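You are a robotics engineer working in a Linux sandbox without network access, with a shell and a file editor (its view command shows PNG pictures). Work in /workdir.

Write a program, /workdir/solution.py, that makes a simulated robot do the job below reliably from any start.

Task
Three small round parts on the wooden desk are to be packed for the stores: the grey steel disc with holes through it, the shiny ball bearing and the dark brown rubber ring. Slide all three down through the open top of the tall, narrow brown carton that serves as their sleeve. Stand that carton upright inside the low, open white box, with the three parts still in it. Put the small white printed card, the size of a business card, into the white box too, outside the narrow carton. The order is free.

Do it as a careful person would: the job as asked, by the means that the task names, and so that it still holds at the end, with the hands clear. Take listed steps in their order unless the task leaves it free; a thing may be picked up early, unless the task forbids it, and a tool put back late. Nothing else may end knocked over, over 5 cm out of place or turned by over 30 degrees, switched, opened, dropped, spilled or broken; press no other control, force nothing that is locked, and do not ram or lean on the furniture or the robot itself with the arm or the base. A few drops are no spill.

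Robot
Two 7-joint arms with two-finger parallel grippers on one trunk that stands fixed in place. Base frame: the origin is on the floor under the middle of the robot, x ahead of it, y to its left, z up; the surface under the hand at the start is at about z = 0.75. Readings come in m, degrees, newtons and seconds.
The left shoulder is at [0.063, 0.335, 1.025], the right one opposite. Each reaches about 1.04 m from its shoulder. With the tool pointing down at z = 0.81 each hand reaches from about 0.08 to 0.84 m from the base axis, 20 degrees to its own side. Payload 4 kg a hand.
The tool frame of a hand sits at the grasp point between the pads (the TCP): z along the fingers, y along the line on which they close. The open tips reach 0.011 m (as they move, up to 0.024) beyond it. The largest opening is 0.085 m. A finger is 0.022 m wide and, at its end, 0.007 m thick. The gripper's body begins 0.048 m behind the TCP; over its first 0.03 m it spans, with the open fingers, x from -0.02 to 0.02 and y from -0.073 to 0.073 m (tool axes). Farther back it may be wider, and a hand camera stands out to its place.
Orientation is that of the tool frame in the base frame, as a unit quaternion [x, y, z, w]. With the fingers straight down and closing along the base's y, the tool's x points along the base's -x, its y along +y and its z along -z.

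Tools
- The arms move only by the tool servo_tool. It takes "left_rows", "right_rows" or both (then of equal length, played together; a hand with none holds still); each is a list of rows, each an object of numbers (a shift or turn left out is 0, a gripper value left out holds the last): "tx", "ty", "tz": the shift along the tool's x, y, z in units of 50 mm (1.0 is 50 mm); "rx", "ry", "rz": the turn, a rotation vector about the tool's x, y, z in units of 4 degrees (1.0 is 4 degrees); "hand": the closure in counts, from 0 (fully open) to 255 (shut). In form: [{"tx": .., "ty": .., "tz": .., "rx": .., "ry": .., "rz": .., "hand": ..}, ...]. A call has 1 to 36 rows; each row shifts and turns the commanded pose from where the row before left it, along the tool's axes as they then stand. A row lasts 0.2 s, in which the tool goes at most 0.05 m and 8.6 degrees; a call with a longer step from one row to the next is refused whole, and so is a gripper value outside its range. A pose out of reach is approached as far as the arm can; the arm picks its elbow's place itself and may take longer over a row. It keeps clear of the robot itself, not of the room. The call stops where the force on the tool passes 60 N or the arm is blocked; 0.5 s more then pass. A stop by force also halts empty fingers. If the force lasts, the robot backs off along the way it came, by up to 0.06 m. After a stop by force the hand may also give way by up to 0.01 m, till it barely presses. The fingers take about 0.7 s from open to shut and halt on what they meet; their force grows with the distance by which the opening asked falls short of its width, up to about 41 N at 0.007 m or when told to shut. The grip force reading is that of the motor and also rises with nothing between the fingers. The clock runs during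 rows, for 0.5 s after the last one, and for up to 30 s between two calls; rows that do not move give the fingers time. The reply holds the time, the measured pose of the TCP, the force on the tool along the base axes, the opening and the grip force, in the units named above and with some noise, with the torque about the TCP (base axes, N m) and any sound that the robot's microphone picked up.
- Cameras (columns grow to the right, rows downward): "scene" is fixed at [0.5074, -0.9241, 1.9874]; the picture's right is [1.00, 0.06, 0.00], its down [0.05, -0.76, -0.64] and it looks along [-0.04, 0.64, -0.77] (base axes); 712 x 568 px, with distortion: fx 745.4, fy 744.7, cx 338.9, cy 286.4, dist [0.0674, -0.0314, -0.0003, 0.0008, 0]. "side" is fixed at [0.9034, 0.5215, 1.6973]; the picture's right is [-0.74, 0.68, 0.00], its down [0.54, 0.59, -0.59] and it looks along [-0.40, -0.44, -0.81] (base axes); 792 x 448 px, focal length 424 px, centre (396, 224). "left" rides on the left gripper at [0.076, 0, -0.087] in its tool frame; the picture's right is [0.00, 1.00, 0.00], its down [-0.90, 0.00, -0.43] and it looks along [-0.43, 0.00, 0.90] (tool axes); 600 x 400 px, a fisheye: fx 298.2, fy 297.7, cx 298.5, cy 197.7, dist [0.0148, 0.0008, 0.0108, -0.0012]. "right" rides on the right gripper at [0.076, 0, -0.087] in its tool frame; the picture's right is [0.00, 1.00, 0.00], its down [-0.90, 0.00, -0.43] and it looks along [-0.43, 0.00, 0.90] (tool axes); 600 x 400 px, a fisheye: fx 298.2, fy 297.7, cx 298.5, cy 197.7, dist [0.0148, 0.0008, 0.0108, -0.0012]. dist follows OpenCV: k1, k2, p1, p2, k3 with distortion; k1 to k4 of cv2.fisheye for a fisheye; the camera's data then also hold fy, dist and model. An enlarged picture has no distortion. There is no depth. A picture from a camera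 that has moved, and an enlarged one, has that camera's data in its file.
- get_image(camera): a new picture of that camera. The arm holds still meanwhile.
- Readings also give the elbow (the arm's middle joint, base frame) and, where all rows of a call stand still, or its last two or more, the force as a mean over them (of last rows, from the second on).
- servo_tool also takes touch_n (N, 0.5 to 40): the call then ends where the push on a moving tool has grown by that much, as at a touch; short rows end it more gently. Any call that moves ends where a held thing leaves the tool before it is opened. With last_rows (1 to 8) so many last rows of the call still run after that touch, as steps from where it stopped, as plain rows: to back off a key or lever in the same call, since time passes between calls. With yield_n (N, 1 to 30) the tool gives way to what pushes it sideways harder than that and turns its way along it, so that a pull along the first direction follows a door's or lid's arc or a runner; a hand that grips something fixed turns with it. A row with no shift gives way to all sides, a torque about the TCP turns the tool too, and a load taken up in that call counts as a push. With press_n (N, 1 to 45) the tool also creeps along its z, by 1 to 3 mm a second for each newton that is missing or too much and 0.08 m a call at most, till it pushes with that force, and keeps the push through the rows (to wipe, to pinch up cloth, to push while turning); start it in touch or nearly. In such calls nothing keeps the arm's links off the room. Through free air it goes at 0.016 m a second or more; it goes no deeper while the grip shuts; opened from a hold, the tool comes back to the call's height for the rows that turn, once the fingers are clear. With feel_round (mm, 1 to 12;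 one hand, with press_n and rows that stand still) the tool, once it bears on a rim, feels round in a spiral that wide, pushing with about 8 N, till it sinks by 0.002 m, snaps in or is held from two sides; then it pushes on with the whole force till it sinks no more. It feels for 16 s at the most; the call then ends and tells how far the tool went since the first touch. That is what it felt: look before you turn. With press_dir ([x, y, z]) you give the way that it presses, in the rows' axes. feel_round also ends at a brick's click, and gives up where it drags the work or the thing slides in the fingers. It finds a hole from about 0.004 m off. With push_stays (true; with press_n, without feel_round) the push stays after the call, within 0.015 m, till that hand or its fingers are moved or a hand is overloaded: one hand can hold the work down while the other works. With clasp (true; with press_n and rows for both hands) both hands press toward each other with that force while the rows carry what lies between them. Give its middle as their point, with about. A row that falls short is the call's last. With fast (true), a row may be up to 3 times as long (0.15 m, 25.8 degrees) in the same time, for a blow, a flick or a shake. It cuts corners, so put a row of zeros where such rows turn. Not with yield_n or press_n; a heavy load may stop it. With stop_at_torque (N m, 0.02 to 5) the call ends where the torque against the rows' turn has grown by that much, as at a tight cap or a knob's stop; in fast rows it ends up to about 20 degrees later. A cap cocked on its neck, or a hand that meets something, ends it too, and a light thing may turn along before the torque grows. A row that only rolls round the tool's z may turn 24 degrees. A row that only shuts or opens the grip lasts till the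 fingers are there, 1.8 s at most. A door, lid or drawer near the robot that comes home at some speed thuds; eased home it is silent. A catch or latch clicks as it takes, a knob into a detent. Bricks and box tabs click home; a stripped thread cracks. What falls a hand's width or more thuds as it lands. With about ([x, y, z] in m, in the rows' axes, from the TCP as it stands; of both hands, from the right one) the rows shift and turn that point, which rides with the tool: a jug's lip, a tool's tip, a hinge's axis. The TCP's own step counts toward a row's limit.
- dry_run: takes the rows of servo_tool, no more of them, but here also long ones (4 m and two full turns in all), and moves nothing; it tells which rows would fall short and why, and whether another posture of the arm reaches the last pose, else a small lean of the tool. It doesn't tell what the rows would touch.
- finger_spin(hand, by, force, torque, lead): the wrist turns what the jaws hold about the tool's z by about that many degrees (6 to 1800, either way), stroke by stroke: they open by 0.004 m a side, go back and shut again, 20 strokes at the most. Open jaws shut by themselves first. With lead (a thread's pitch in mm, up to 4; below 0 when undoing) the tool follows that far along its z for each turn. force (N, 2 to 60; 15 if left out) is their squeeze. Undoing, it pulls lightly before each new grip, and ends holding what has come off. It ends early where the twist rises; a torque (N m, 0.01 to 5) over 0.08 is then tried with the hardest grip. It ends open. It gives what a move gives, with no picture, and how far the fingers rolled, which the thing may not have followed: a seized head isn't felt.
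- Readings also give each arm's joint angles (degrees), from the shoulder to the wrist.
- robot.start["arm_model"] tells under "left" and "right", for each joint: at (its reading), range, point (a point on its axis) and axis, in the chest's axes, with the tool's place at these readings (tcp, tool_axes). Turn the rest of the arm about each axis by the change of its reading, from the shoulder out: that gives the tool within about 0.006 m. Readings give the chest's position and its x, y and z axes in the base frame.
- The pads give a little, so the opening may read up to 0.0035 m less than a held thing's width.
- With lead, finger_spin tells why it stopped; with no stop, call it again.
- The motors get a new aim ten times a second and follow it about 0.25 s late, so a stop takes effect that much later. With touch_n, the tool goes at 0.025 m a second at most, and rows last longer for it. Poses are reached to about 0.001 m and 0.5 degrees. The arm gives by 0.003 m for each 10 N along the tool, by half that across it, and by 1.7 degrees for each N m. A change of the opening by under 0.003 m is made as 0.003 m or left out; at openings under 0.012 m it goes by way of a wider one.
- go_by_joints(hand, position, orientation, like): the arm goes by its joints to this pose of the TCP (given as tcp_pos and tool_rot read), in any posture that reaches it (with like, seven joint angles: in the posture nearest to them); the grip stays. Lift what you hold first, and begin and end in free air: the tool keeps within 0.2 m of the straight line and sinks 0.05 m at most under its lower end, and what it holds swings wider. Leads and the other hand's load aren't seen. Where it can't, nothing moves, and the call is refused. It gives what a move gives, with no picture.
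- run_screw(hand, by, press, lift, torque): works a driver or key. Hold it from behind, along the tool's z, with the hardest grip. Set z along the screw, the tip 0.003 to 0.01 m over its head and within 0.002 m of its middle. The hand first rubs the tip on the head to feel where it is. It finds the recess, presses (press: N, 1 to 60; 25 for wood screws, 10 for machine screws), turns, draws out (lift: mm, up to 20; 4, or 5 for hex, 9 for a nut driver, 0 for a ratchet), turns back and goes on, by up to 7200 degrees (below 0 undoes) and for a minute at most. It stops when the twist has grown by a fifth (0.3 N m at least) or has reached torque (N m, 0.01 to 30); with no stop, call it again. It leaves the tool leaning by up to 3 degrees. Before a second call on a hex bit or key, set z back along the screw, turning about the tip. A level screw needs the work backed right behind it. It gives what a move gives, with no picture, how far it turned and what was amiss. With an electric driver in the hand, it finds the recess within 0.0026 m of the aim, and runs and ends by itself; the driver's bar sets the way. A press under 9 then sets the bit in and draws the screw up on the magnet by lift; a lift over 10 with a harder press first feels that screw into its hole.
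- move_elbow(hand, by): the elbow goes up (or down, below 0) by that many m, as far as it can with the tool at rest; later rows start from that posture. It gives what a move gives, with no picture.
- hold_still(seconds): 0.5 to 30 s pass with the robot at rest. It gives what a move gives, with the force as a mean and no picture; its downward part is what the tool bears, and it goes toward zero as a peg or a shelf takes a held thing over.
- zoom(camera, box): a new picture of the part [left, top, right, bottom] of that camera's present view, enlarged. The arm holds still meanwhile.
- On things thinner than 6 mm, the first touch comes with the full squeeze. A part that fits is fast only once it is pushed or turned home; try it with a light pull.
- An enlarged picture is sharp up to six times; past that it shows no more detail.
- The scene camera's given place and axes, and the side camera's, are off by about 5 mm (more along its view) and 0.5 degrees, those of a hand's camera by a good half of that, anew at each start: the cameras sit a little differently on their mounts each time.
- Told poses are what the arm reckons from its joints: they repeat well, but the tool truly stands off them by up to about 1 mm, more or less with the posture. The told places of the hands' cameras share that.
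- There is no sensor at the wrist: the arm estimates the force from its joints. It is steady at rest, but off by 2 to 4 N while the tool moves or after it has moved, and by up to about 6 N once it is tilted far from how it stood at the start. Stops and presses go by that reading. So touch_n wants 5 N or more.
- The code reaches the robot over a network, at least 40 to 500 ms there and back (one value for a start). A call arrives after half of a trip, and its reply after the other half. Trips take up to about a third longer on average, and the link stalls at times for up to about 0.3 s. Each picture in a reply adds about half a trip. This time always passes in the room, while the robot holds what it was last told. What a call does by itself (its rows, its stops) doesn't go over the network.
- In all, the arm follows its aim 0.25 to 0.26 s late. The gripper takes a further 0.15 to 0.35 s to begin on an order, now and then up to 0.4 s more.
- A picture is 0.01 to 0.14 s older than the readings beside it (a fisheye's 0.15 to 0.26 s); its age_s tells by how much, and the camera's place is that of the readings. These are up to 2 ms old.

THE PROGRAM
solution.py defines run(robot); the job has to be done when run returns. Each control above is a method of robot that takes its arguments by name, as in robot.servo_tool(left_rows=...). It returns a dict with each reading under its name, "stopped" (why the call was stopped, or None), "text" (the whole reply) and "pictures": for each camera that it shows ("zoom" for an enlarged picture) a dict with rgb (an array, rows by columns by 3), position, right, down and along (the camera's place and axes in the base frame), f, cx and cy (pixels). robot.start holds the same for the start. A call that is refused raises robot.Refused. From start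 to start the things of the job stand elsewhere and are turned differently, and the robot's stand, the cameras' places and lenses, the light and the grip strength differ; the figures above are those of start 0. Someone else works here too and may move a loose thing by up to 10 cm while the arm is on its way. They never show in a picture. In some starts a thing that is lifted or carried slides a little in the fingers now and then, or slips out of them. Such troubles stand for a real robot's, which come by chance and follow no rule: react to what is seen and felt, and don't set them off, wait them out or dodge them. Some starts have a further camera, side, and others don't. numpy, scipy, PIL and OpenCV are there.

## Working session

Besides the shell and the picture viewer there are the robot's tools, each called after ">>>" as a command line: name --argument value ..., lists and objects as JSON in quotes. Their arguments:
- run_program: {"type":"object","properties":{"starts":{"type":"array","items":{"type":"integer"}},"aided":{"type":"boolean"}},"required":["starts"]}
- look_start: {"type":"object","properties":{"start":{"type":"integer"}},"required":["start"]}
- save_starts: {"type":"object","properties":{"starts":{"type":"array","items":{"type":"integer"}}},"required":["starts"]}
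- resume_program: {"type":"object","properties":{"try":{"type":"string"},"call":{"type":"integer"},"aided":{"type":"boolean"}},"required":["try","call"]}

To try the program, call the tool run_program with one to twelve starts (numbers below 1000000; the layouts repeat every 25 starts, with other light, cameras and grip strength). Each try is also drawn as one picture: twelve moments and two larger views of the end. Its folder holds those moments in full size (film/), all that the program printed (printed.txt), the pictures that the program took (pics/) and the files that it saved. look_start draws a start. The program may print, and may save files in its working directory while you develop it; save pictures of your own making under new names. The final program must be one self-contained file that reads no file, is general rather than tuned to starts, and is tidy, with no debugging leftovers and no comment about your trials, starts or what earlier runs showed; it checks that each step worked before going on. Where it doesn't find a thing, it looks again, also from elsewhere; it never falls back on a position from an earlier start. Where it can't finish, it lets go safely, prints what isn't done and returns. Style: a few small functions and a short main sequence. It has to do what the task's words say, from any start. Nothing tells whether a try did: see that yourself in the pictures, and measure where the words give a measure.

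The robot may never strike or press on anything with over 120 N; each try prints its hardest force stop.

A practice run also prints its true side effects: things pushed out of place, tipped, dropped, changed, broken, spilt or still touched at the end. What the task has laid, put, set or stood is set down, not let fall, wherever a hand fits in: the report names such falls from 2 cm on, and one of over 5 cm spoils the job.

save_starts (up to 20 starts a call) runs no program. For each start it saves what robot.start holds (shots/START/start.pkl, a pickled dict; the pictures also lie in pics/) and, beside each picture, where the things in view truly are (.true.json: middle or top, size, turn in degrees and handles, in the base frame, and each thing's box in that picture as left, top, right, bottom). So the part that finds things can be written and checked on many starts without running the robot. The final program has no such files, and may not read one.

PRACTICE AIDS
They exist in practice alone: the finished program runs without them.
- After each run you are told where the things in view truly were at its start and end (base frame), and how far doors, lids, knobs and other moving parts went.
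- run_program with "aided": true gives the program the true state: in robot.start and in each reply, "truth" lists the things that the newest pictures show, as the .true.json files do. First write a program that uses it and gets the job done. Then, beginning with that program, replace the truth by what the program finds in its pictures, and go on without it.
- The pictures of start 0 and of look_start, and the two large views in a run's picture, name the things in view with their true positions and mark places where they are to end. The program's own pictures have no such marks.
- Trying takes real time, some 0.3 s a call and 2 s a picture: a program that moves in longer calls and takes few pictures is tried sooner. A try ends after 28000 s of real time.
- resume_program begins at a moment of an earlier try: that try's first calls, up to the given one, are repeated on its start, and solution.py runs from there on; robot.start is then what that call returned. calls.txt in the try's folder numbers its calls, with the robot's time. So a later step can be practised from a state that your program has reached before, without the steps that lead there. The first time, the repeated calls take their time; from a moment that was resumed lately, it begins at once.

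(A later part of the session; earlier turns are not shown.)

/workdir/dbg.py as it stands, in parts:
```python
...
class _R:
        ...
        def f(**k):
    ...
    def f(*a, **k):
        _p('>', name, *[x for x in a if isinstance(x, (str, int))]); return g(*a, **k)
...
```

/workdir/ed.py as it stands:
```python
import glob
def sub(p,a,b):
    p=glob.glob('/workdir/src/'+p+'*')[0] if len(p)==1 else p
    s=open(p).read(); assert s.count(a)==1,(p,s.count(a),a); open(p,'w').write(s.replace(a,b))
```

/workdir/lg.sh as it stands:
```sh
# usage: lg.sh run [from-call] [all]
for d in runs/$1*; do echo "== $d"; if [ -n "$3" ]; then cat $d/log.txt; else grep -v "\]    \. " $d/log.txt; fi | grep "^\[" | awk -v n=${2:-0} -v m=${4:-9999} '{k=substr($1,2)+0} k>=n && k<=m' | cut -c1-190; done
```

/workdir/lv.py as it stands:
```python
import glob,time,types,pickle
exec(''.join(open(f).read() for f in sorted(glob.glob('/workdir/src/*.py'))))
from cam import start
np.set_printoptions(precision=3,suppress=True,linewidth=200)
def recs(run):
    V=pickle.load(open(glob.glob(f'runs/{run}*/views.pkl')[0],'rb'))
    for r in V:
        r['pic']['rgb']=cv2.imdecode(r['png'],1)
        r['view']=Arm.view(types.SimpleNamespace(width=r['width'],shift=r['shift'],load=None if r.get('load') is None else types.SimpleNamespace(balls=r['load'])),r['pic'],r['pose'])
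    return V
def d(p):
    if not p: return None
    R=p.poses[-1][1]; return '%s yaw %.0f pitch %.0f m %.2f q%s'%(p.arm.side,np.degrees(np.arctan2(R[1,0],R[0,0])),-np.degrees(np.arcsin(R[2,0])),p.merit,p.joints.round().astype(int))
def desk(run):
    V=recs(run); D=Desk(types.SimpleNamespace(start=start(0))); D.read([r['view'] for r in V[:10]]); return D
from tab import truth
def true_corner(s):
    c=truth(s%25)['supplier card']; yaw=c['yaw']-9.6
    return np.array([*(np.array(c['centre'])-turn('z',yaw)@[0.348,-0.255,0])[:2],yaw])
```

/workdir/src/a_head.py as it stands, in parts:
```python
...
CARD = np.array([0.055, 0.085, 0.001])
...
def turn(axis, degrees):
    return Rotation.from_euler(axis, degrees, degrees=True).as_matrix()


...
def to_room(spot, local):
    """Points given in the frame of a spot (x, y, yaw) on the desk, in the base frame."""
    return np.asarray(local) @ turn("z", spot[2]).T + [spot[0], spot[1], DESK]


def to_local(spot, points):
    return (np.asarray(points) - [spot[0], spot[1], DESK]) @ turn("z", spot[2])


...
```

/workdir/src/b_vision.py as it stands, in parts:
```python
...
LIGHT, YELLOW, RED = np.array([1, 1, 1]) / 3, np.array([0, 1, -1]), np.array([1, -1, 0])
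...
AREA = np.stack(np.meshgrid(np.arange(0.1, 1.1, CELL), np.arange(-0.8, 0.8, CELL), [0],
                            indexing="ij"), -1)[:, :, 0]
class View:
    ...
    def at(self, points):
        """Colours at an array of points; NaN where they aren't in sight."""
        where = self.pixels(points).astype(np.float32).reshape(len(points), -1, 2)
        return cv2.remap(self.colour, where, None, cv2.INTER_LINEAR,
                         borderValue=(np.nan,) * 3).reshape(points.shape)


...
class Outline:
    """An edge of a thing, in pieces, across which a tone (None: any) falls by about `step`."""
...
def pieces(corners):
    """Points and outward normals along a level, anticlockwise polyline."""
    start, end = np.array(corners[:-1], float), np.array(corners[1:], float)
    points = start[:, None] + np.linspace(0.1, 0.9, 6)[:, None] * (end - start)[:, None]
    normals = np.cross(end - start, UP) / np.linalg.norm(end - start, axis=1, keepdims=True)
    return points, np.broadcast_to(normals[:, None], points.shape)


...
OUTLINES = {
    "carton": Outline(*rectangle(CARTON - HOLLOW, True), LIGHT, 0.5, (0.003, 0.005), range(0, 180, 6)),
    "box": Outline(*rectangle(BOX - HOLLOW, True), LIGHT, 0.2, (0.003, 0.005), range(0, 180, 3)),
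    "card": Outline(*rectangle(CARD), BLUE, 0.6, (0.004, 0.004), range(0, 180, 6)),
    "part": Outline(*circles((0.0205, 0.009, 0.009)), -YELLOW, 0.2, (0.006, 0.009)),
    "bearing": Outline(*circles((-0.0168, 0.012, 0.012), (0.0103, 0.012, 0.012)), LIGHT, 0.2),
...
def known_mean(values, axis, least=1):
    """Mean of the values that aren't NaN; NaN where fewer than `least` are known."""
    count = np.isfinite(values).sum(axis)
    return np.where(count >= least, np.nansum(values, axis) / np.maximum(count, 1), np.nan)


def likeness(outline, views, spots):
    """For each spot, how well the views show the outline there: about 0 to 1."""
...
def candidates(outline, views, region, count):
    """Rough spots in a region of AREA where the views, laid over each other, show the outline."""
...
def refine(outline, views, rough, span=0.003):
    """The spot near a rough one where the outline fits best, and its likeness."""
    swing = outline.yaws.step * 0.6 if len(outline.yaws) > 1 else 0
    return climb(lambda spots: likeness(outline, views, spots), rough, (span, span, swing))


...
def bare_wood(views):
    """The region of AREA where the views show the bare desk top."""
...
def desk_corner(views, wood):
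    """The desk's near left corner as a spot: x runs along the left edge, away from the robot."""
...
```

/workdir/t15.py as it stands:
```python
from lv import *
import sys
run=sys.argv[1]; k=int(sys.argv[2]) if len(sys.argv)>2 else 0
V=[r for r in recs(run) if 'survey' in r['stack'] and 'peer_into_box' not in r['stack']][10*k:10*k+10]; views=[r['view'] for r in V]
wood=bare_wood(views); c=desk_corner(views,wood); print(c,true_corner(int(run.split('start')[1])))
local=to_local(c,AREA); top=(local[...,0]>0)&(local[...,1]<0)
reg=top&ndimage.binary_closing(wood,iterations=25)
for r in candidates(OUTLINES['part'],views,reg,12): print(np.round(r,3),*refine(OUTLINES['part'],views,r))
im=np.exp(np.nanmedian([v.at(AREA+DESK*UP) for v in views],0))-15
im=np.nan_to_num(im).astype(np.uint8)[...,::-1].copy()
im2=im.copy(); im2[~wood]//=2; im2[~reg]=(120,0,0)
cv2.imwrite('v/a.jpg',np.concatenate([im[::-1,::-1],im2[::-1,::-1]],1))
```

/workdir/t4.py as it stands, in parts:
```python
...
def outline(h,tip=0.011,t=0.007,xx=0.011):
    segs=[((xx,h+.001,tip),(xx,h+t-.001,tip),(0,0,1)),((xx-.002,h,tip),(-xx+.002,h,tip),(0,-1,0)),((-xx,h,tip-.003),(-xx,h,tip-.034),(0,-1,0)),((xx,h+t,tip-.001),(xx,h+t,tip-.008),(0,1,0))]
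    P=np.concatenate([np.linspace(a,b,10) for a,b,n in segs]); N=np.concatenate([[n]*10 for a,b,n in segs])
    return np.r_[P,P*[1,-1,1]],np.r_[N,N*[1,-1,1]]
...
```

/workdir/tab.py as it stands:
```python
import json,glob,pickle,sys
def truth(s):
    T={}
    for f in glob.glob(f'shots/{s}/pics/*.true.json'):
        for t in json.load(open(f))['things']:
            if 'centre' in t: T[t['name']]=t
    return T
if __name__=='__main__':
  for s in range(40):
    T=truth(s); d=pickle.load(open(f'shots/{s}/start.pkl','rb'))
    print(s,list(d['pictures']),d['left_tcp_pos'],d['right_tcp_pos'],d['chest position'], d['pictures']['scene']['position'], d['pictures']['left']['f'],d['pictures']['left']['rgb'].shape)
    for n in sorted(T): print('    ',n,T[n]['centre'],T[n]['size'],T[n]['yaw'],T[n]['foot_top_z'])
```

```bash
cd /workdir && bash lg.sh 022_start77 125 a 200 | grep -v -E "TRUTH (thr|ball|oil|narrow|small)|go_by" | sed -E 's/ q \[.*//; s/; the commanded.*//' | cut -c1-135 | tail -48; python3 -c "
from lv import *
print(true_corner(77), desk('022_start77').corner)"
```

```text
[150 260s]    . servo left 10 [0.7954, 0.2742, 0.8478] f [0.5, 0.5, -0.5] w 0.0158 0.0
[151 264s]    . servo left 16 [0.7954, 0.2747, 0.7828] f [0.4, 1.0, -1.2] w 0.0158 0.1
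[153 265s] FIND card 1 
[154 267s]    . servo left 6 [0.797, 0.2742, 0.7765] f [-3.0, 1.0, 9.0] w 0.0158 0.6
[154 267s]       TRUTH supplier card [0.793, 0.282, 0.75] yaw 4.0 tilt 0  in left tool [-5.9 -8.7 25.9]
[155 273s]    . servo left 26 [0.6668, 0.3616, 0.7762] f [2.9, -2.3, 8.7] w 0.0166 0.8
[155 273s]       TRUTH supplier card [0.67, 0.362, 0.75] yaw 14.0 tilt 0  in left tool [-4.3  1.6 26. ]
[156 274s]    . servo left 5 [0.6625, 0.364, 0.7891] f [-0.5, 0.3, -1.2] w 0.0158 0.1
[156 274s]       TRUTH supplier card [0.665, 0.364, 0.75] yaw 14.0 tilt 0  in left tool [-8.4  1.5 38.2]
[157 278s]    . servo left 12 [0.6639, 0.3634, 1.1185] f [-0.1, 1.2, -0.7] w 0.0158 0.0
[159 282s]    . servo left 1 [0.5988, 0.3389, 1.1202] f [1.8, 0.8, -1.9] w 0.0853 0.1
[160 284s]    . servo left 9 [0.5987, 0.3389, 0.8776] f [1.1, 0.9, -1.7] w 0.0853 0.1
[162 285s] FIND card 1 [ 0.664  0.365 13.912] 0.93 err card [-1.   1.4] -0.1
[162 285s] > slide_card
[163 288s]    . servo left 9 [0.5989, 0.3387, 1.1201] f [-0.1, -0.4, -2.1] w 0.0853 0.0
[165 292s]    . servo left 1 [0.6312, 0.3528, 1.1198] f [-0.4, -0.2, -0.6] w 0.0158 0.2
[166 295s]    . servo left 10 [0.6679, 0.3545, 0.8454] f [-0.3, 1.2, 0.0] w 0.0158 0.1
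[167 299s]    . servo left 16 [0.6667, 0.3548, 0.7803] f [1.4, 0.7, 1.0] w 0.0158 0.0
[169 300s] FIND card 1 
[170 302s]    . servo left 6 [0.6675, 0.3546, 0.7746] f [-1.6, 1.9, 8.8] w 0.0158 0.0
[171 308s]    . servo left 27 [0.5098, 0.3083, 0.7746] f [5.8, 2.1, 9.2] w 0.0158 0.3
[171 308s]       TRUTH supplier card [0.508, 0.317, 0.75] yaw 24.0 tilt 0  in left tool [ 1.7 -8.8 24.6]
[172 309s]    . servo left 5 [0.5054, 0.3075, 0.7893] f [0.4, -0.3, -0.7] w 0.0158 0.1
[172 309s]       TRUTH supplier card [0.506, 0.317, 0.75] yaw 24.0 tilt 0  in left tool [ 4.6 -8.4 39.3]
[173 312s]    . servo left 12 [0.504, 0.3066, 1.121] f [1.1, -0.9, 0.1] w 0.0158 0.1
[175 321s]    . servo left 1 [0.452, 0.3223, 1.12] f [-0.2, -1.3, -0.6] w 0.0853 0.1
[176 323s]    . servo left 9 [0.4514, 0.3218, 0.8771] f [-0.2, 0.0, 0.8] w 0.0853 0.0
[178 324s] FIND card 1 [ 0.505  0.316 23.55 ] 0.86 err card [-0.7 -0.5] -0.5
[178 324s] > slide_card
[179 327s]    . servo left 9 [0.4513, 0.3219, 1.1201] f [-0.2, -0.2, -2.0] w 0.0853 0.0
[181 335s]    . servo left 1 [0.51, 0.3058, 1.12] f [0.3, 0.9, -1.4] w 0.0166 0.0
[182 338s]    . servo left 10 [0.5103, 0.3054, 0.8453] f [1.4, -0.8, -0.1] w 0.0166 0.0
[183 342s]    . servo left 16 [0.5101, 0.3052, 0.7811] f [0.5, -0.3, -0.4] w 0.0166 0.0
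[185 342s] FIND card 1 
[186 344s]    . servo left 6 [0.5106, 0.3053, 0.7748] f [-1.5, -0.6, 9.4] w 0.0166 0.2
[187 350s]    . servo left 24 [0.468, 0.4427, 0.7744] f [1.2, -3.7, 8.4] w 0.0155 1.2
[187 350s]       TRUTH supplier card [0.467, 0.446, 0.75] yaw 24.0 tilt 0  in left tool [ 0.4 -3.6 24.4]
[188 352s]    . servo left 5 [0.4656, 0.4443, 0.79] f [0.0, 0.1, 0.5] w 0.0151 0.1
[188 352s]       TRUTH supplier card [0.466, 0.447, 0.75] yaw 24.0 tilt 0  in left tool [ 1.6 -2.4 40. ]
[189 354s]    . servo left 11 [0.4653, 0.4442, 1.1198] f [0.7, -0.9, -1.1] w 0.0148 0.0
[191 363s]    . servo left 1 [0.4117, 0.4576, 1.1196] f [-1.3, -0.4, -2.0] w 0.0853 0.1
[192 365s]    . servo left 9 [0.412, 0.4576, 0.8778] f [0.4, -0.4, -1.8] w 0.0853 0.0
[194 366s] FIND card 1 [ 0.465  0.447 24.562] 0.84 err card [-0.6 -0. ] 0.6
[194 366s] > slide_card
[195 369s]    . servo left 9 [0.4117, 0.4576, 1.1204] f [-1.2, 0.0, -1.6] w 0.0853 0.1
[197 377s]    . servo left 1 [0.4703, 0.4359, 1.1199] f [0.5, 0.7, 0.1] w 0.0158 0.1
[198 380s]    . servo left 10 [0.4697, 0.4364, 0.8447] f [0.0, -0.1, -1.2] w 0.0158 0.1
[199 384s]    . servo left 16 [0.4707, 0.4361, 0.7806] f [0.7, -1.1, 0.8] w 0.0158 0.1
[ 0.444  0.508 -5.6  ] [ 0.443  0.509 -5.562]
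```

```bash
cd /workdir && bash lg.sh 022_start77 200 a 260 | grep -v -E "TRUTH (thr|ball|oil|narrow|small)|go_by" | sed -E 's/ q \[.*//; s/; the commanded.*//' | cut -c1-135 | head -32; grep -h -A12 "> slide_card" runs/019*/log.txt | grep "FIND card 1" | awk '{print (NF>5)}' | sort | uniq -c
```

```text
== runs/022_start77
[201 384s] FIND card 1 [ 0.466  0.447 25.688] 0.50 err card [-0.5  0.3] 1.7
[202 387s]    . servo left 6 [0.4707, 0.4369, 0.7749] f [-0.9, -0.4, 9.2] w 0.0158 0.0
[203 389s]    . servo left 11 [0.4974, 0.4871, 0.7746] f [-2.2, -3.3, 9.7] w 0.0166 0.9
[203 389s]       TRUTH supplier card [0.493, 0.495, 0.75] yaw 24.0 tilt 0  in left tool [-0.8 -9.2 24.5]
[204 391s]    . servo left 5 [0.4972, 0.4892, 0.7901] f [-1.5, 0.4, -0.3] w 0.0158 0.1
[204 391s]       TRUTH supplier card [0.493, 0.496, 0.75] yaw 24.0 tilt 0  in left tool [-1.  -8.1 40.1]
[205 394s]    . servo left 11 [0.4981, 0.4885, 1.1205] f [0.0, -0.1, -1.3] w 0.0158 0.0
[207 401s]    . servo left 1 [0.4339, 0.4938, 1.12] f [-0.1, 0.2, 0.0] w 0.0853 0.1
[208 403s]    . servo left 9 [0.4337, 0.4936, 0.8777] f [-0.2, 1.0, -1.2] w 0.0853 0.1
[210 404s] FIND card 1 [ 0.492  0.496 24.675] 0.83 err card [-0.7  0.4] 0.7
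[210 404s] > slide_card
[211 407s]    . servo left 9 [0.4334, 0.4936, 1.1207] f [-0.1, -0.3, -1.1] w 0.0853 0.1
[213 414s]    . servo left 1 [0.4975, 0.486, 1.1201] f [-0.1, 0.4, -0.3] w 0.0158 0.2
[214 416s]    . servo left 10 [0.497, 0.4851, 0.8444] f [-0.1, 0.4, 0.2] w 0.0158 0.0
[215 420s]    . servo left 16 [0.497, 0.4855, 0.7812] f [-0.9, 0.8, 0.2] w 0.0158 0.1
[217 421s] FIND card 1 [ 0.492  0.496 26.475] 0.50 err card [-0.6  0.3] 2.5
[218 423s]    . servo left 6 [0.4977, 0.4858, 0.7748] f [-2.9, 0.3, 8.6] w 0.0158 0.1
[219 425s]    . servo left 7 [0.5175, 0.5166, 0.7704] f [-0.2, 1.8, 0.0] w 0.0158 0.0
[219 425s]       TRUTH supplier card [0.511, 0.511, 0.719] yaw 7.0 tilt 66  in left tool [-8.   2.5 51.4]
[220 427s]    . servo left 5 [0.5172, 0.5149, 0.7904] f [-1.0, 0.3, -0.1] w 0.0158 0.1
[220 427s] HEARD thud
[220 427s]       TRUTH supplier card [0.53, 0.66, 0.0] yaw -99.0 tilt 180 
[221 430s]    . servo left 11 [0.5169, 0.516, 1.1199] f [-0.2, 0.1, -1.0] w 0.0158 0.0
[223 436s]    . servo left 1 [0.4538, 0.5198, 1.1201] f [-0.3, 0.1, -1.3] w 0.0853 0.0
[224 439s]    . servo left 9 [0.4539, 0.519, 0.8773] f [0.0, 0.5, -1.7] w 0.0853 0.0
[226 440s] FIND card 1 
[226 440s] SETBACK the card is not where it was expected
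[226 440s] > survey
[227 442s]    . servo left 9 [0.4538, 0.5202, 1.1206] f [1.0, 1.1, -2.9] w 0.0853 0.0
[230 450s]    . servo left 1 [0.3998, 0.3805, 1.12] f [0.5, 1.1, -1.0] w 0.0853 0.0
[233 453s]    . servo left 4 [0.5592, 0.301, 1.1209] f [0.9, 0.0, -2.3] w 0.0853 0.1
     20 0
     59 1
```

```bash
cd /workdir && python3 t15.py 022_start77 1 2>&1 | grep -v -i warn | head -2; cat > t18.py <<'EOF'
from lv import *
import sys,os
for dd in sorted(sum([glob.glob('runs/%s*/views.pkl'%a) for a in sys.argv[1:]],[])):
    run=dd.split('/')[1]; V=[r['view'] for r in recs(run) if 'survey' in r['stack'] and 'peer_into_box' not in r['stack'] and 'look_at' not in r['stack']]
    T=true_corner(int(run.split('start')[1])); o=[]
    for k in range(0,len(V)-9,10):
        views=V[k:k+10]; c=desk_corner(views,bare_wood(views)); e=to_local(T,c)[:2]*1000
        o.append('%.0f,%.0f,%.1f/%.2f'%(*e,c[2]-T[2],likeness(OUTLINES['corner'],views,c[None])[0]))
    print(run,*o,flush=True)
EOF
python3 t18.py 015 019 022
```

```text
  im=np.exp(np.nanmedian([v.at(AREA+DESK*UP) for v in views],0))-15
[ 0.443  0.509 -5.487] [ 0.444  0.508 -5.6  ]
015_start52 -5,-1,-0.1/0.56 -5,-2,0.0/0.57 -1,-1,0.2/0.54
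015_start53 3,-0,-0.2/0.55 3,-0,-0.4/0.55
015_start62 3,-2,-0.6/0.48 3,-1,-0.6/0.44
015_start63 -2,-5,0.3/0.41 -0,-5,-0.1/0.38
015_start64 4,-5,-0.6/0.48 5,-5,-0.6/0.45 3,-3,-0.6/0.50
015_start65 3,7,-0.7/0.49 2,2,-0.2/0.44 2,7,-0.4/0.49 1,6,-0.0/0.50 1,1,0.0/0.44 2,7,-0.4/0.49 2,7,-0.4/0.49 2,2,-0.4/0.44
015_start66 -2,-7,0.4/0.54 -2,-6,0.5/0.53 -1,-7,0.2/0.52
015_start67 7,3,-0.8/0.45 6,2,-0.5/0.45
015_start68 6,-3,-0.8/0.47 5,-2,-0.9/0.48 5,-3,-0.8/0.47 6,-3,-0.9/0.45
015_start69 -1,-3,0.1/0.47 6,8,-3.2/0.24
015_start70 3,-0,-1.0/0.38 2,-2,-0.6/0.50 2,-1,-0.4/0.43
015_start72 18,10,-1.5/0.26 32,28,-8.0/0.09
019_start65 3,7,-0.5/0.49 2,3,-0.3/0.43
019_start68 6,-3,-1.0/0.48 5,-3,-0.9/0.46 6,-2,-1.4/0.46
019_start73 2,-1,-0.2/0.43 2,-0,-0.1/0.42
019_start74 0,-1,-0.3/0.58 0,-0,-0.1/0.54 -1,-1,-0.1/0.59
019_start75 6,4,-0.9/0.35 1,-1,0.8/0.34
019_start76 1,-5,0.0/0.57 1,-5,-0.2/0.56 1,-5,0.1/0.56 1,-5,-0.0/0.56 1,-6,0.1/0.55 1,-5,0.1/0.56 1,-5,-0.0/0.56 1,-5,0.1/0.56
019_start77 -0,2,-0.0/0.51 -1,1,0.1/0.50
019_start78 1,-2,-0.2/0.53 2,-4,-0.1/0.52
019_start79 -2,-3,0.6/0.44 -2,-1,0.3/0.43 -2,-2,0.3/0.46
019_start80 -1,-0,-0.3/0.54 1,-1,-0.5/0.48 -1,-1,-0.4/0.58
019_start81 -2,-8,0.6/0.49 -2,-7,0.5/0.50
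019_start82 11,2,-2.8/0.32 7,-2,-1.5/0.27
022_start76 1,-6,-0.0/0.56 1,-6,-0.0/0.57
022_start77 -1,1,0.0/0.52 -1,1,0.1/0.51 -1,1,0.3/0.50
```

View /workdir/v/a.jpg

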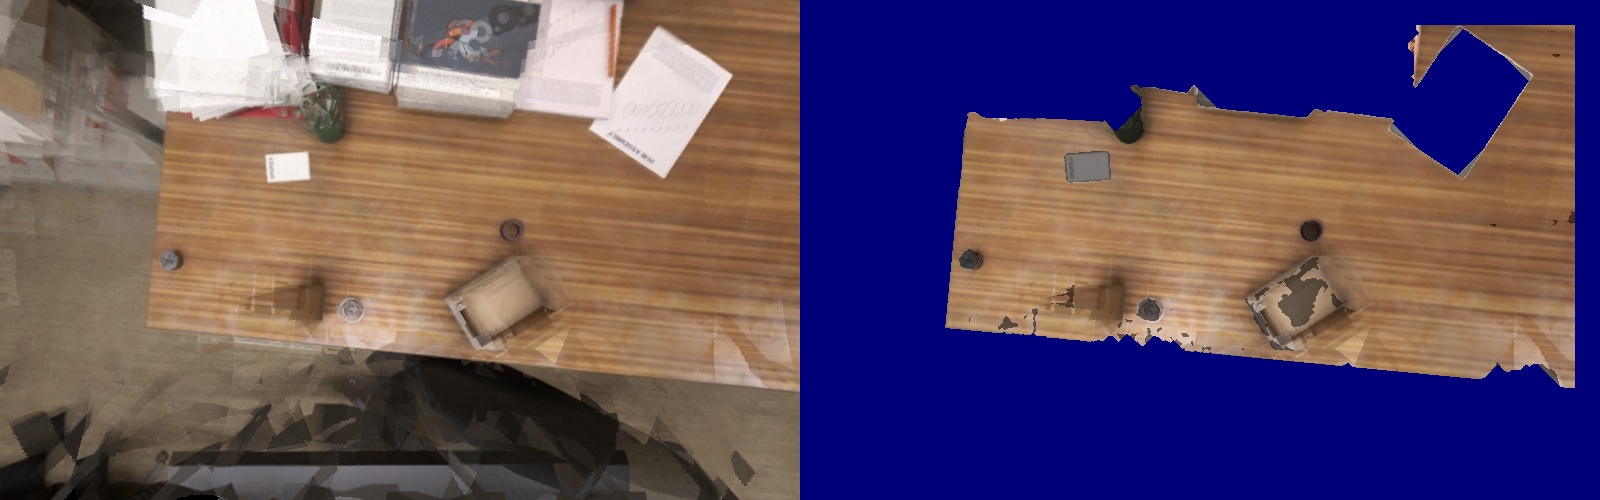

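```bash
cd /workdir && for r in 015_start72 019_start82; do python3 t15.py $r 1 >/dev/null 2>&1; cp v/a.jpg v/$r.jpg; done; python3 -c "
import cv2,numpy as np
cv2.imwrite('v/a.jpg',np.vstack([cv2.imread('v/%s.jpg'%r)[100:] for r in ('015_start72','019_start82')]))"
```

```text
(no output)
```

View /workdir/v/a.jpg

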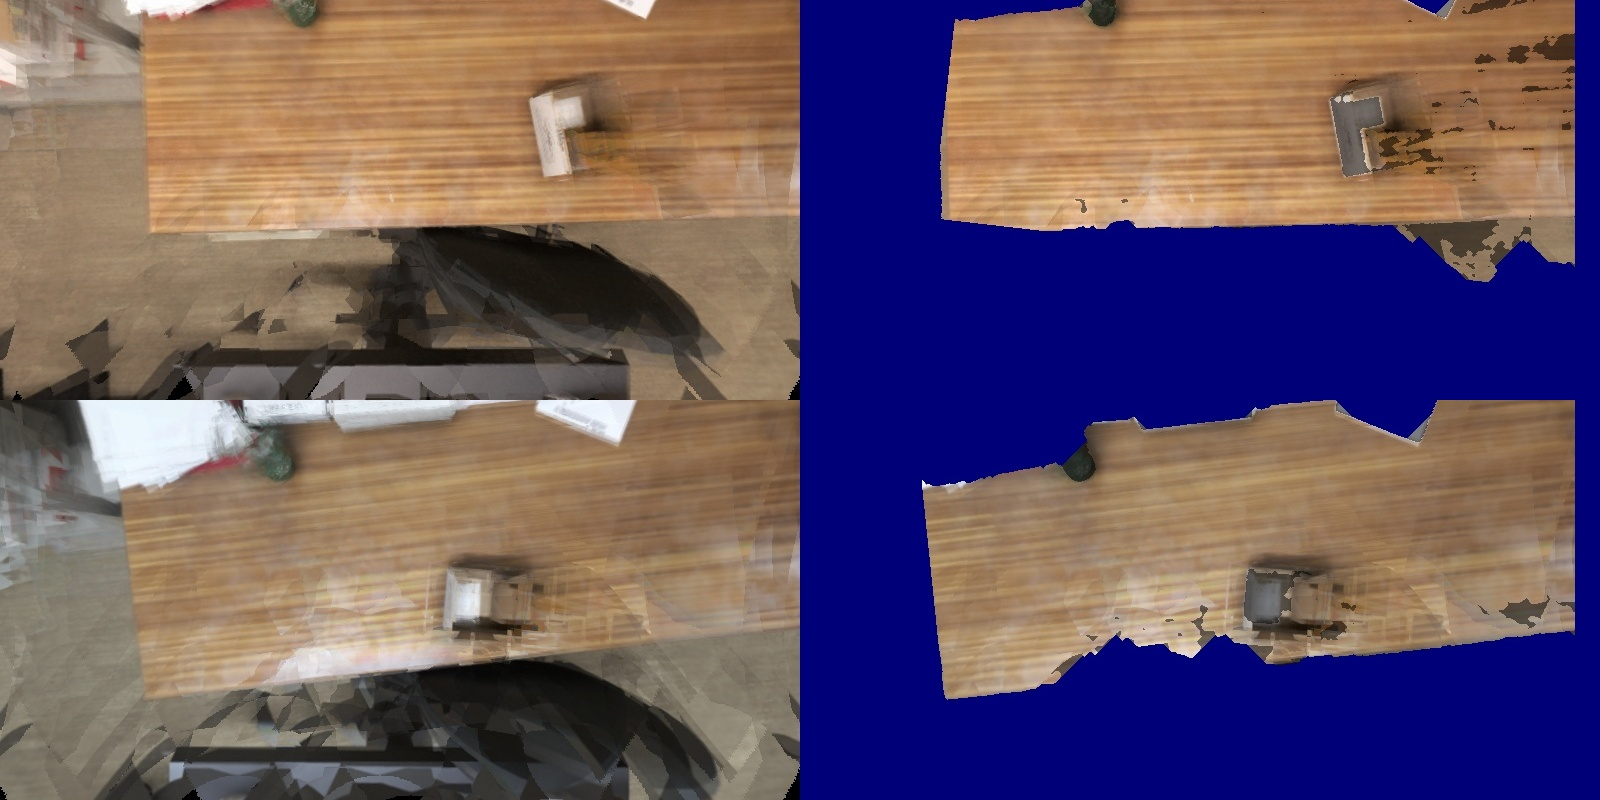

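```bash
cd /workdir && cat > t19.py <<'EOF'
from lv import *
import sys,os
def mk(tone,step):
    return Outline(*pieces([(0, y, 0) for y in (-0.6,-0.45,-0.3,-0.15)] + [(x, 0, 0) for x in (0, 0.06, 0.12, 0.18, 0.24)]), -np.array(tone), step, (0.008, 0.008), range(-16, 17))
O=mk((1.5,-.5,-.5),0.25)
region=(AREA[...,0]<0.7)&(AREA[...,1]>0.2)
for dd in sorted(sum([glob.glob('runs/%s*/views.pkl'%a) for a in sys.argv[1:]],[])):
    run=dd.split('/')[1]; V=[r['view'] for r in recs(run) if 'survey' in r.get('stack',[]) and 'look_at' not in r['stack']]
    T=true_corner(int(run.split('start')[1])); o=[]
    for k in range(0,min(len(V)-9,30),10):
        views=V[k:k+10]; t=time.time()
        c,s=max((refine(O,views,r) for r in candidates(O,views,region,4)),key=lambda f:f[1]); e=to_local(T,c)[:2]*1000
        o.append('%.0f,%.0f,%.1f/%.2f'%(*e,c[2]-T[2],s))
    print(run,*o,'%.1fs'%(time.time()-t),flush=True)
EOF
python3 t19.py 014 015 > v/o1.txt & python3 t19.py 019 > v/o2.txt; wait; cat v/o1.txt v/o2.txt
```

```text
014_start50 3,-7,-0.3/0.67 -149,-214,1.8/0.03 2,-6,0.0/0.67 0.9s
014_start52 1,-2,-0.0/0.73 154,-3,0.4/0.42 3,-1,-0.2/0.76 0.9s
014_start53 4,-1,-0.7/0.79 4,-0,-0.5/0.71 3,-1,-0.5/0.76 0.9s
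014_start55 3,0,-0.3/0.75 151,-4,0.5/0.39 0.9s
014_start58 -117,-133,-6.9/0.07 -118,-111,-5.8/0.05 4,-3,-0.4/0.72 0.8s
014_start71 154,-7,0.5/0.41 4,-4,-0.3/0.74 0.8s
015_start52 0,-3,0.1/0.72 -0,-3,-0.2/0.69 3,-2,-0.2/0.76 0.8s
015_start53 4,-1,-0.7/0.78 4,-1,-0.5/0.71 0.9s
015_start62 7,-2,-0.7/0.69 7,-3,-0.9/0.69 0.9s
015_start63 -141,4,-2.8/0.17 -150,-175,-2.9/0.04 0.9s
015_start64 8,-5,-1.0/0.69 7,-5,-1.0/0.63 8,-5,-1.1/0.73 0.9s
015_start65 4,-8,-0.2/0.73 -231,-150,3.3/0.03 3,-5,-0.2/0.77 0.8s
015_start66 4,-6,-0.3/0.71 3,-6,-0.2/0.70 5,-4,-0.3/0.66 0.8s
015_start67 7,-3,-0.6/0.73 -192,-133,-5.4/0.07 0.8s
015_start68 9,-2,-1.1/0.67 -226,-81,3.6/0.06 9,-1,-1.0/0.70 0.8s
015_start69 4,-4,-0.6/0.73 4,-4,-0.5/0.67 0.8s
015_start70 -109,12,-4.8/0.37 -103,11,-5.3/0.21 1,-3,-0.3/0.79 0.8s
015_start72 2,-8,0.0/0.69 2,-8,-0.0/0.62 0.8s
019_start65 3,-8,0.1/0.73 -238,-93,3.6/0.09 0.9s
019_start68 9,-2,-1.1/0.67 -224,-134,3.3/0.12 8,-3,-0.5/0.70 0.9s
019_start73 7,1,-0.9/0.64 -185,-169,-2.3/0.09 0.9s
019_start74 3,-1,-0.8/0.76 -234,-114,5.6/0.15 3,-1,-0.8/0.80 0.9s
019_start75 8,-0,-0.4/0.61 -148,-138,0.6/0.06 0.9s
019_start76 4,-7,-0.1/0.74 -196,-187,-3.5/0.09 3,-7,-0.1/0.77 0.8s
019_start77 2,-1,-0.2/0.67 -231,-146,5.9/0.09 0.9s
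019_start78 4,-2,-0.2/0.76 4,-2,-0.3/0.73 0.8s
019_start79 2,-2,-0.4/0.70 5,-2,-0.6/0.70 3,-1,-0.8/0.69 0.9s
019_start80 2,-1,-0.5/0.77 3,-1,-0.7/0.74 4,-2,-0.7/0.81 0.8s
019_start81 2,-6,0.3/0.66 -234,-175,-0.4/0.12 0.9s
019_start82 9,-2,-1.4/0.65 -105,-117,-7.6/0.08 0.9s
```

```bash
cd /workdir && sed -i 's/candidates(O,views,region,4)/candidates(O,views,ndimage.binary_dilation(bare_wood(views),iterations=25),12)/' t19.py; python3 t19.py 014 015 > v/o1.txt & python3 t19.py 019 012 > v/o2.txt; wait; cat v/o1.txt v/o2.txt | cut -c10-
```

```text
50 3,-7,-0.3/0.67 2,-5,-0.1/0.65 2,-6,0.1/0.67 2.5s
52 1,-2,-0.0/0.73 -0,-2,-0.1/0.70 3,-1,-0.2/0.76 2.2s
53 4,-1,-0.7/0.79 4,-0,-0.5/0.71 3,-1,-0.5/0.76 2.2s
55 3,0,-0.3/0.75 3,-0,-0.3/0.72 2.2s
58 2,-0,-0.8/0.62 1,1,-0.2/0.73 4,-3,-0.4/0.72 2.5s
71 2,-4,-0.0/0.72 3,-5,-0.1/0.74 2.3s
52 0,-3,0.1/0.72 -0,-3,-0.2/0.69 3,-2,-0.2/0.76 2.4s
53 4,-1,-0.7/0.78 4,-1,-0.5/0.71 2.4s
62 7,-3,-0.7/0.69 7,-2,-1.1/0.68 2.5s
63 2,-4,-0.6/0.62 2,-7,-0.3/0.63 2.5s
64 8,-5,-1.0/0.69 7,-5,-1.0/0.63 8,-5,-1.1/0.73 2.3s
65 4,-8,-0.1/0.73 5,-6,-0.3/0.67 3,-5,-0.2/0.77 2.4s
66 4,-6,-0.3/0.71 3,-6,-0.2/0.70 5,-4,-0.3/0.66 2.3s
67 7,-3,-0.6/0.73 6,-4,-0.5/0.71 2.3s
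68 9,-2,-1.1/0.67 9,-4,-1.0/0.69 8,-0,-0.8/0.71 2.5s
69 4,-4,-0.6/0.73 4,-4,-0.5/0.67 2.4s
70 -1,-2,-0.5/0.78 2,-3,-0.5/0.81 1,-3,-0.3/0.79 2.4s
72 2,-8,0.0/0.69 2,-8,-0.0/0.62 2.6s
50 2,-6,-0.2/0.66 1,-7,0.1/0.71 1,-6,0.2/0.67 2.5s
52 3,-2,-0.1/0.72 0,-3,-0.1/0.70 3,-2,-0.2/0.77 2.3s
53 4,-1,-0.6/0.79 4,-2,-0.3/0.72 5,-2,-0.5/0.79 2.2s
54 4,-8,-0.3/0.65 6,-8,-0.5/0.65 2.3s
55 3,0,-0.4/0.75 3,1,-0.3/0.54 2,0,-0.2/0.71 2.3s
56 4,-9,0.2/0.66 6,-10,-0.2/0.66 3,-9,0.0/0.70 2.2s
57 4,-3,-0.4/0.68 4,-2,-0.4/0.67 3,-2,-0.7/0.67 2.5s
58 2,-0,-0.7/0.61 3,1,-0.7/0.72 4,0,-0.7/0.69 2.5s
65 3,-8,0.1/0.73 3,-6,-0.2/0.68 2.4s
68 9,-2,-1.1/0.67 8,-3,-0.8/0.70 7,-3,-0.4/0.70 2.4s
73 7,1,-0.9/0.64 7,1,-0.6/0.65 2.3s
74 3,-1,-0.8/0.76 2,-1,-0.3/0.79 3,-1,-0.8/0.80 2.4s
75 8,-0,-0.4/0.61 -1,-6,0.3/0.59 2.7s
76 4,-7,-0.1/0.74 3,-6,-0.3/0.73 3,-7,-0.1/0.77 2.4s
77 2,-1,-0.2/0.67 2,-1,-0.2/0.68 2.5s
78 4,-2,-0.2/0.76 4,-2,-0.3/0.73 2.3s
79 2,-2,-0.4/0.70 5,-2,-0.6/0.70 3,-1,-0.8/0.69 2.5s
80 2,-1,-0.5/0.77 3,-1,-0.7/0.74 4,-2,-0.6/0.81 2.3s
81 2,-7,0.3/0.66 2,-7,0.1/0.69 2.3s
82 9,-2,-1.4/0.65 7,-3,-0.9/0.68 2.4s
```

```bash
cd /workdir && cat > t20.py <<'EOF'
from lv import *
import sys,os
G=np.array(list(product(np.linspace(-.4,.4,7),np.linspace(-.4,.4,7),[1])))*CARD
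for dd in sorted(sum([glob.glob('runs/%s*/views.pkl'%a) for a in sys.argv[1:]],[])):
    run=dd.split('/')[1]; o=[];w=[];n=[]
    for r in recs(run):
        if 'slide_card' in r['stack'] and 'sight_card' not in r['stack']:
            t=r['truth']['supplier card']; s=np.array([*t['centre'][:2],t['yaw']])
            a=r['view'].at(to_room(s,G))@(RED+YELLOW); o.append(np.nanpercentile(a,70)); n.append(np.isfinite(a).sum())
            b=np.concatenate([r['view'].at(to_room(s,G+d))@(RED+YELLOW) for d in ([.06,0,0],[-.06,0,0],[0,.09,0],[0,-.09,0])]); w.append(np.nanmedian(b))
    print(run,'card %.2f..%.2f wood %.2f..%.2f n %d'%(min(o),max(o),min(w),max(w),min(n)))
EOF
python3 t20.py 019 022
```

```text
019_start65 card 0.10..0.14 wood 0.37..0.49 n 20
019_start68 card 0.02..0.08 wood 0.28..0.37 n 7
019_start73 card 0.11..0.13 wood 0.38..0.47 n 14
019_start74 card 0.07..0.09 wood 0.35..0.44 n 22
019_start75 card 0.12..0.17 wood 0.35..0.59 n 22
019_start76 card 0.05..0.40 wood 0.30..0.59 n 9
019_start77 card 0.06..0.14 wood 0.13..0.47 n 22
019_start78 card 0.05..0.11 wood 0.32..0.44 n 21
019_start79 card -0.03..0.20 wood 0.25..0.49 n 19
019_start80 card 0.07..0.10 wood 0.33..0.44 n 22
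019_start81 card 0.02..0.05 wood 0.30..0.38 n 22
019_start82 card -0.06..0.00 wood 0.19..0.28 n 22
022_start76 card 0.10..0.12 wood 0.37..0.47 n 22
022_start77 card 0.07..0.14 wood 0.24..0.49 n 25
```

```bash
cd /workdir && python3 - <<'EOF'
from ed import sub
sub('b','''    yaws: range = range(1)
''','''    yaws: range = range(1)
    least: int = 5          # so many pieces have to be in sight
''')
sub('b','known_mean(piece, 1, 5)','known_mean(piece, 1, outline.least)')
EOF
cat > t20.py <<'EOF'
from lv import *
import sys,os
O=replace(OUTLINES['card'],least=2,step=0.3)
for dd in sorted(sum([glob.glob('runs/%s*/views.pkl'%a) for a in sys.argv[1:]],[])):
    run=dd.split('/')[1]; o=[];w=[]
    for r in recs(run):
        if 'slide_card' in r['stack'] and 'sight_card' not in r['stack']:
            t=r['truth']['supplier card']; s=np.array([*t['centre'][:2],t['yaw']])
            o.append(refine(O,[r['view']],s)[1]); w+=[refine(O,[r['view']],s+turn('z',a)@[.05,0,0])[1] for a in range(20,360,60)]
    print(run,np.sort(o)[:4].round(2),np.sort(w)[-3:].round(2))
EOF
python3 t20.py 019 022
```

```text
019_start65 [0.64 0.72 0.8  0.83] [0.22 0.27 0.69]
019_start68 [0.54 0.69 0.83 0.89] [0.3  0.34 0.92]
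019_start73 [0.76 0.79 0.87 0.93] [0.27 0.31 0.58]
019_start74 [0.73 0.77 0.87] [0.28 0.32 0.36]
019_start75 [0.58 0.74 0.75 0.79] [0.21 0.35 0.91]
019_start76 [-0.06  0.46  0.48  0.48] [0.7  0.75 0.75]
019_start77 [0.02 0.61 0.66 0.76] [0.25 0.38 0.95]
019_start78 [0.69 0.8  0.86 0.88] [0.43 0.46 0.73]
019_start79 [0.43 0.66 0.66 0.67] [0.26 0.31 0.45]
019_start80 [0.72 0.75 0.86 0.88] [0.22 0.28 0.61]
019_start81 [0.55 0.77 0.8  0.8 ] [0.25 0.48 0.89]
019_start82 [0.57 0.62 0.66 0.86] [0.2  0.62 0.9 ]
022_start76 [0.75 0.77 0.78 0.85] [0.21 0.24 0.65]
022_start77 [0.6  0.62 0.66 0.73] [0.22 0.26 0.95]
```

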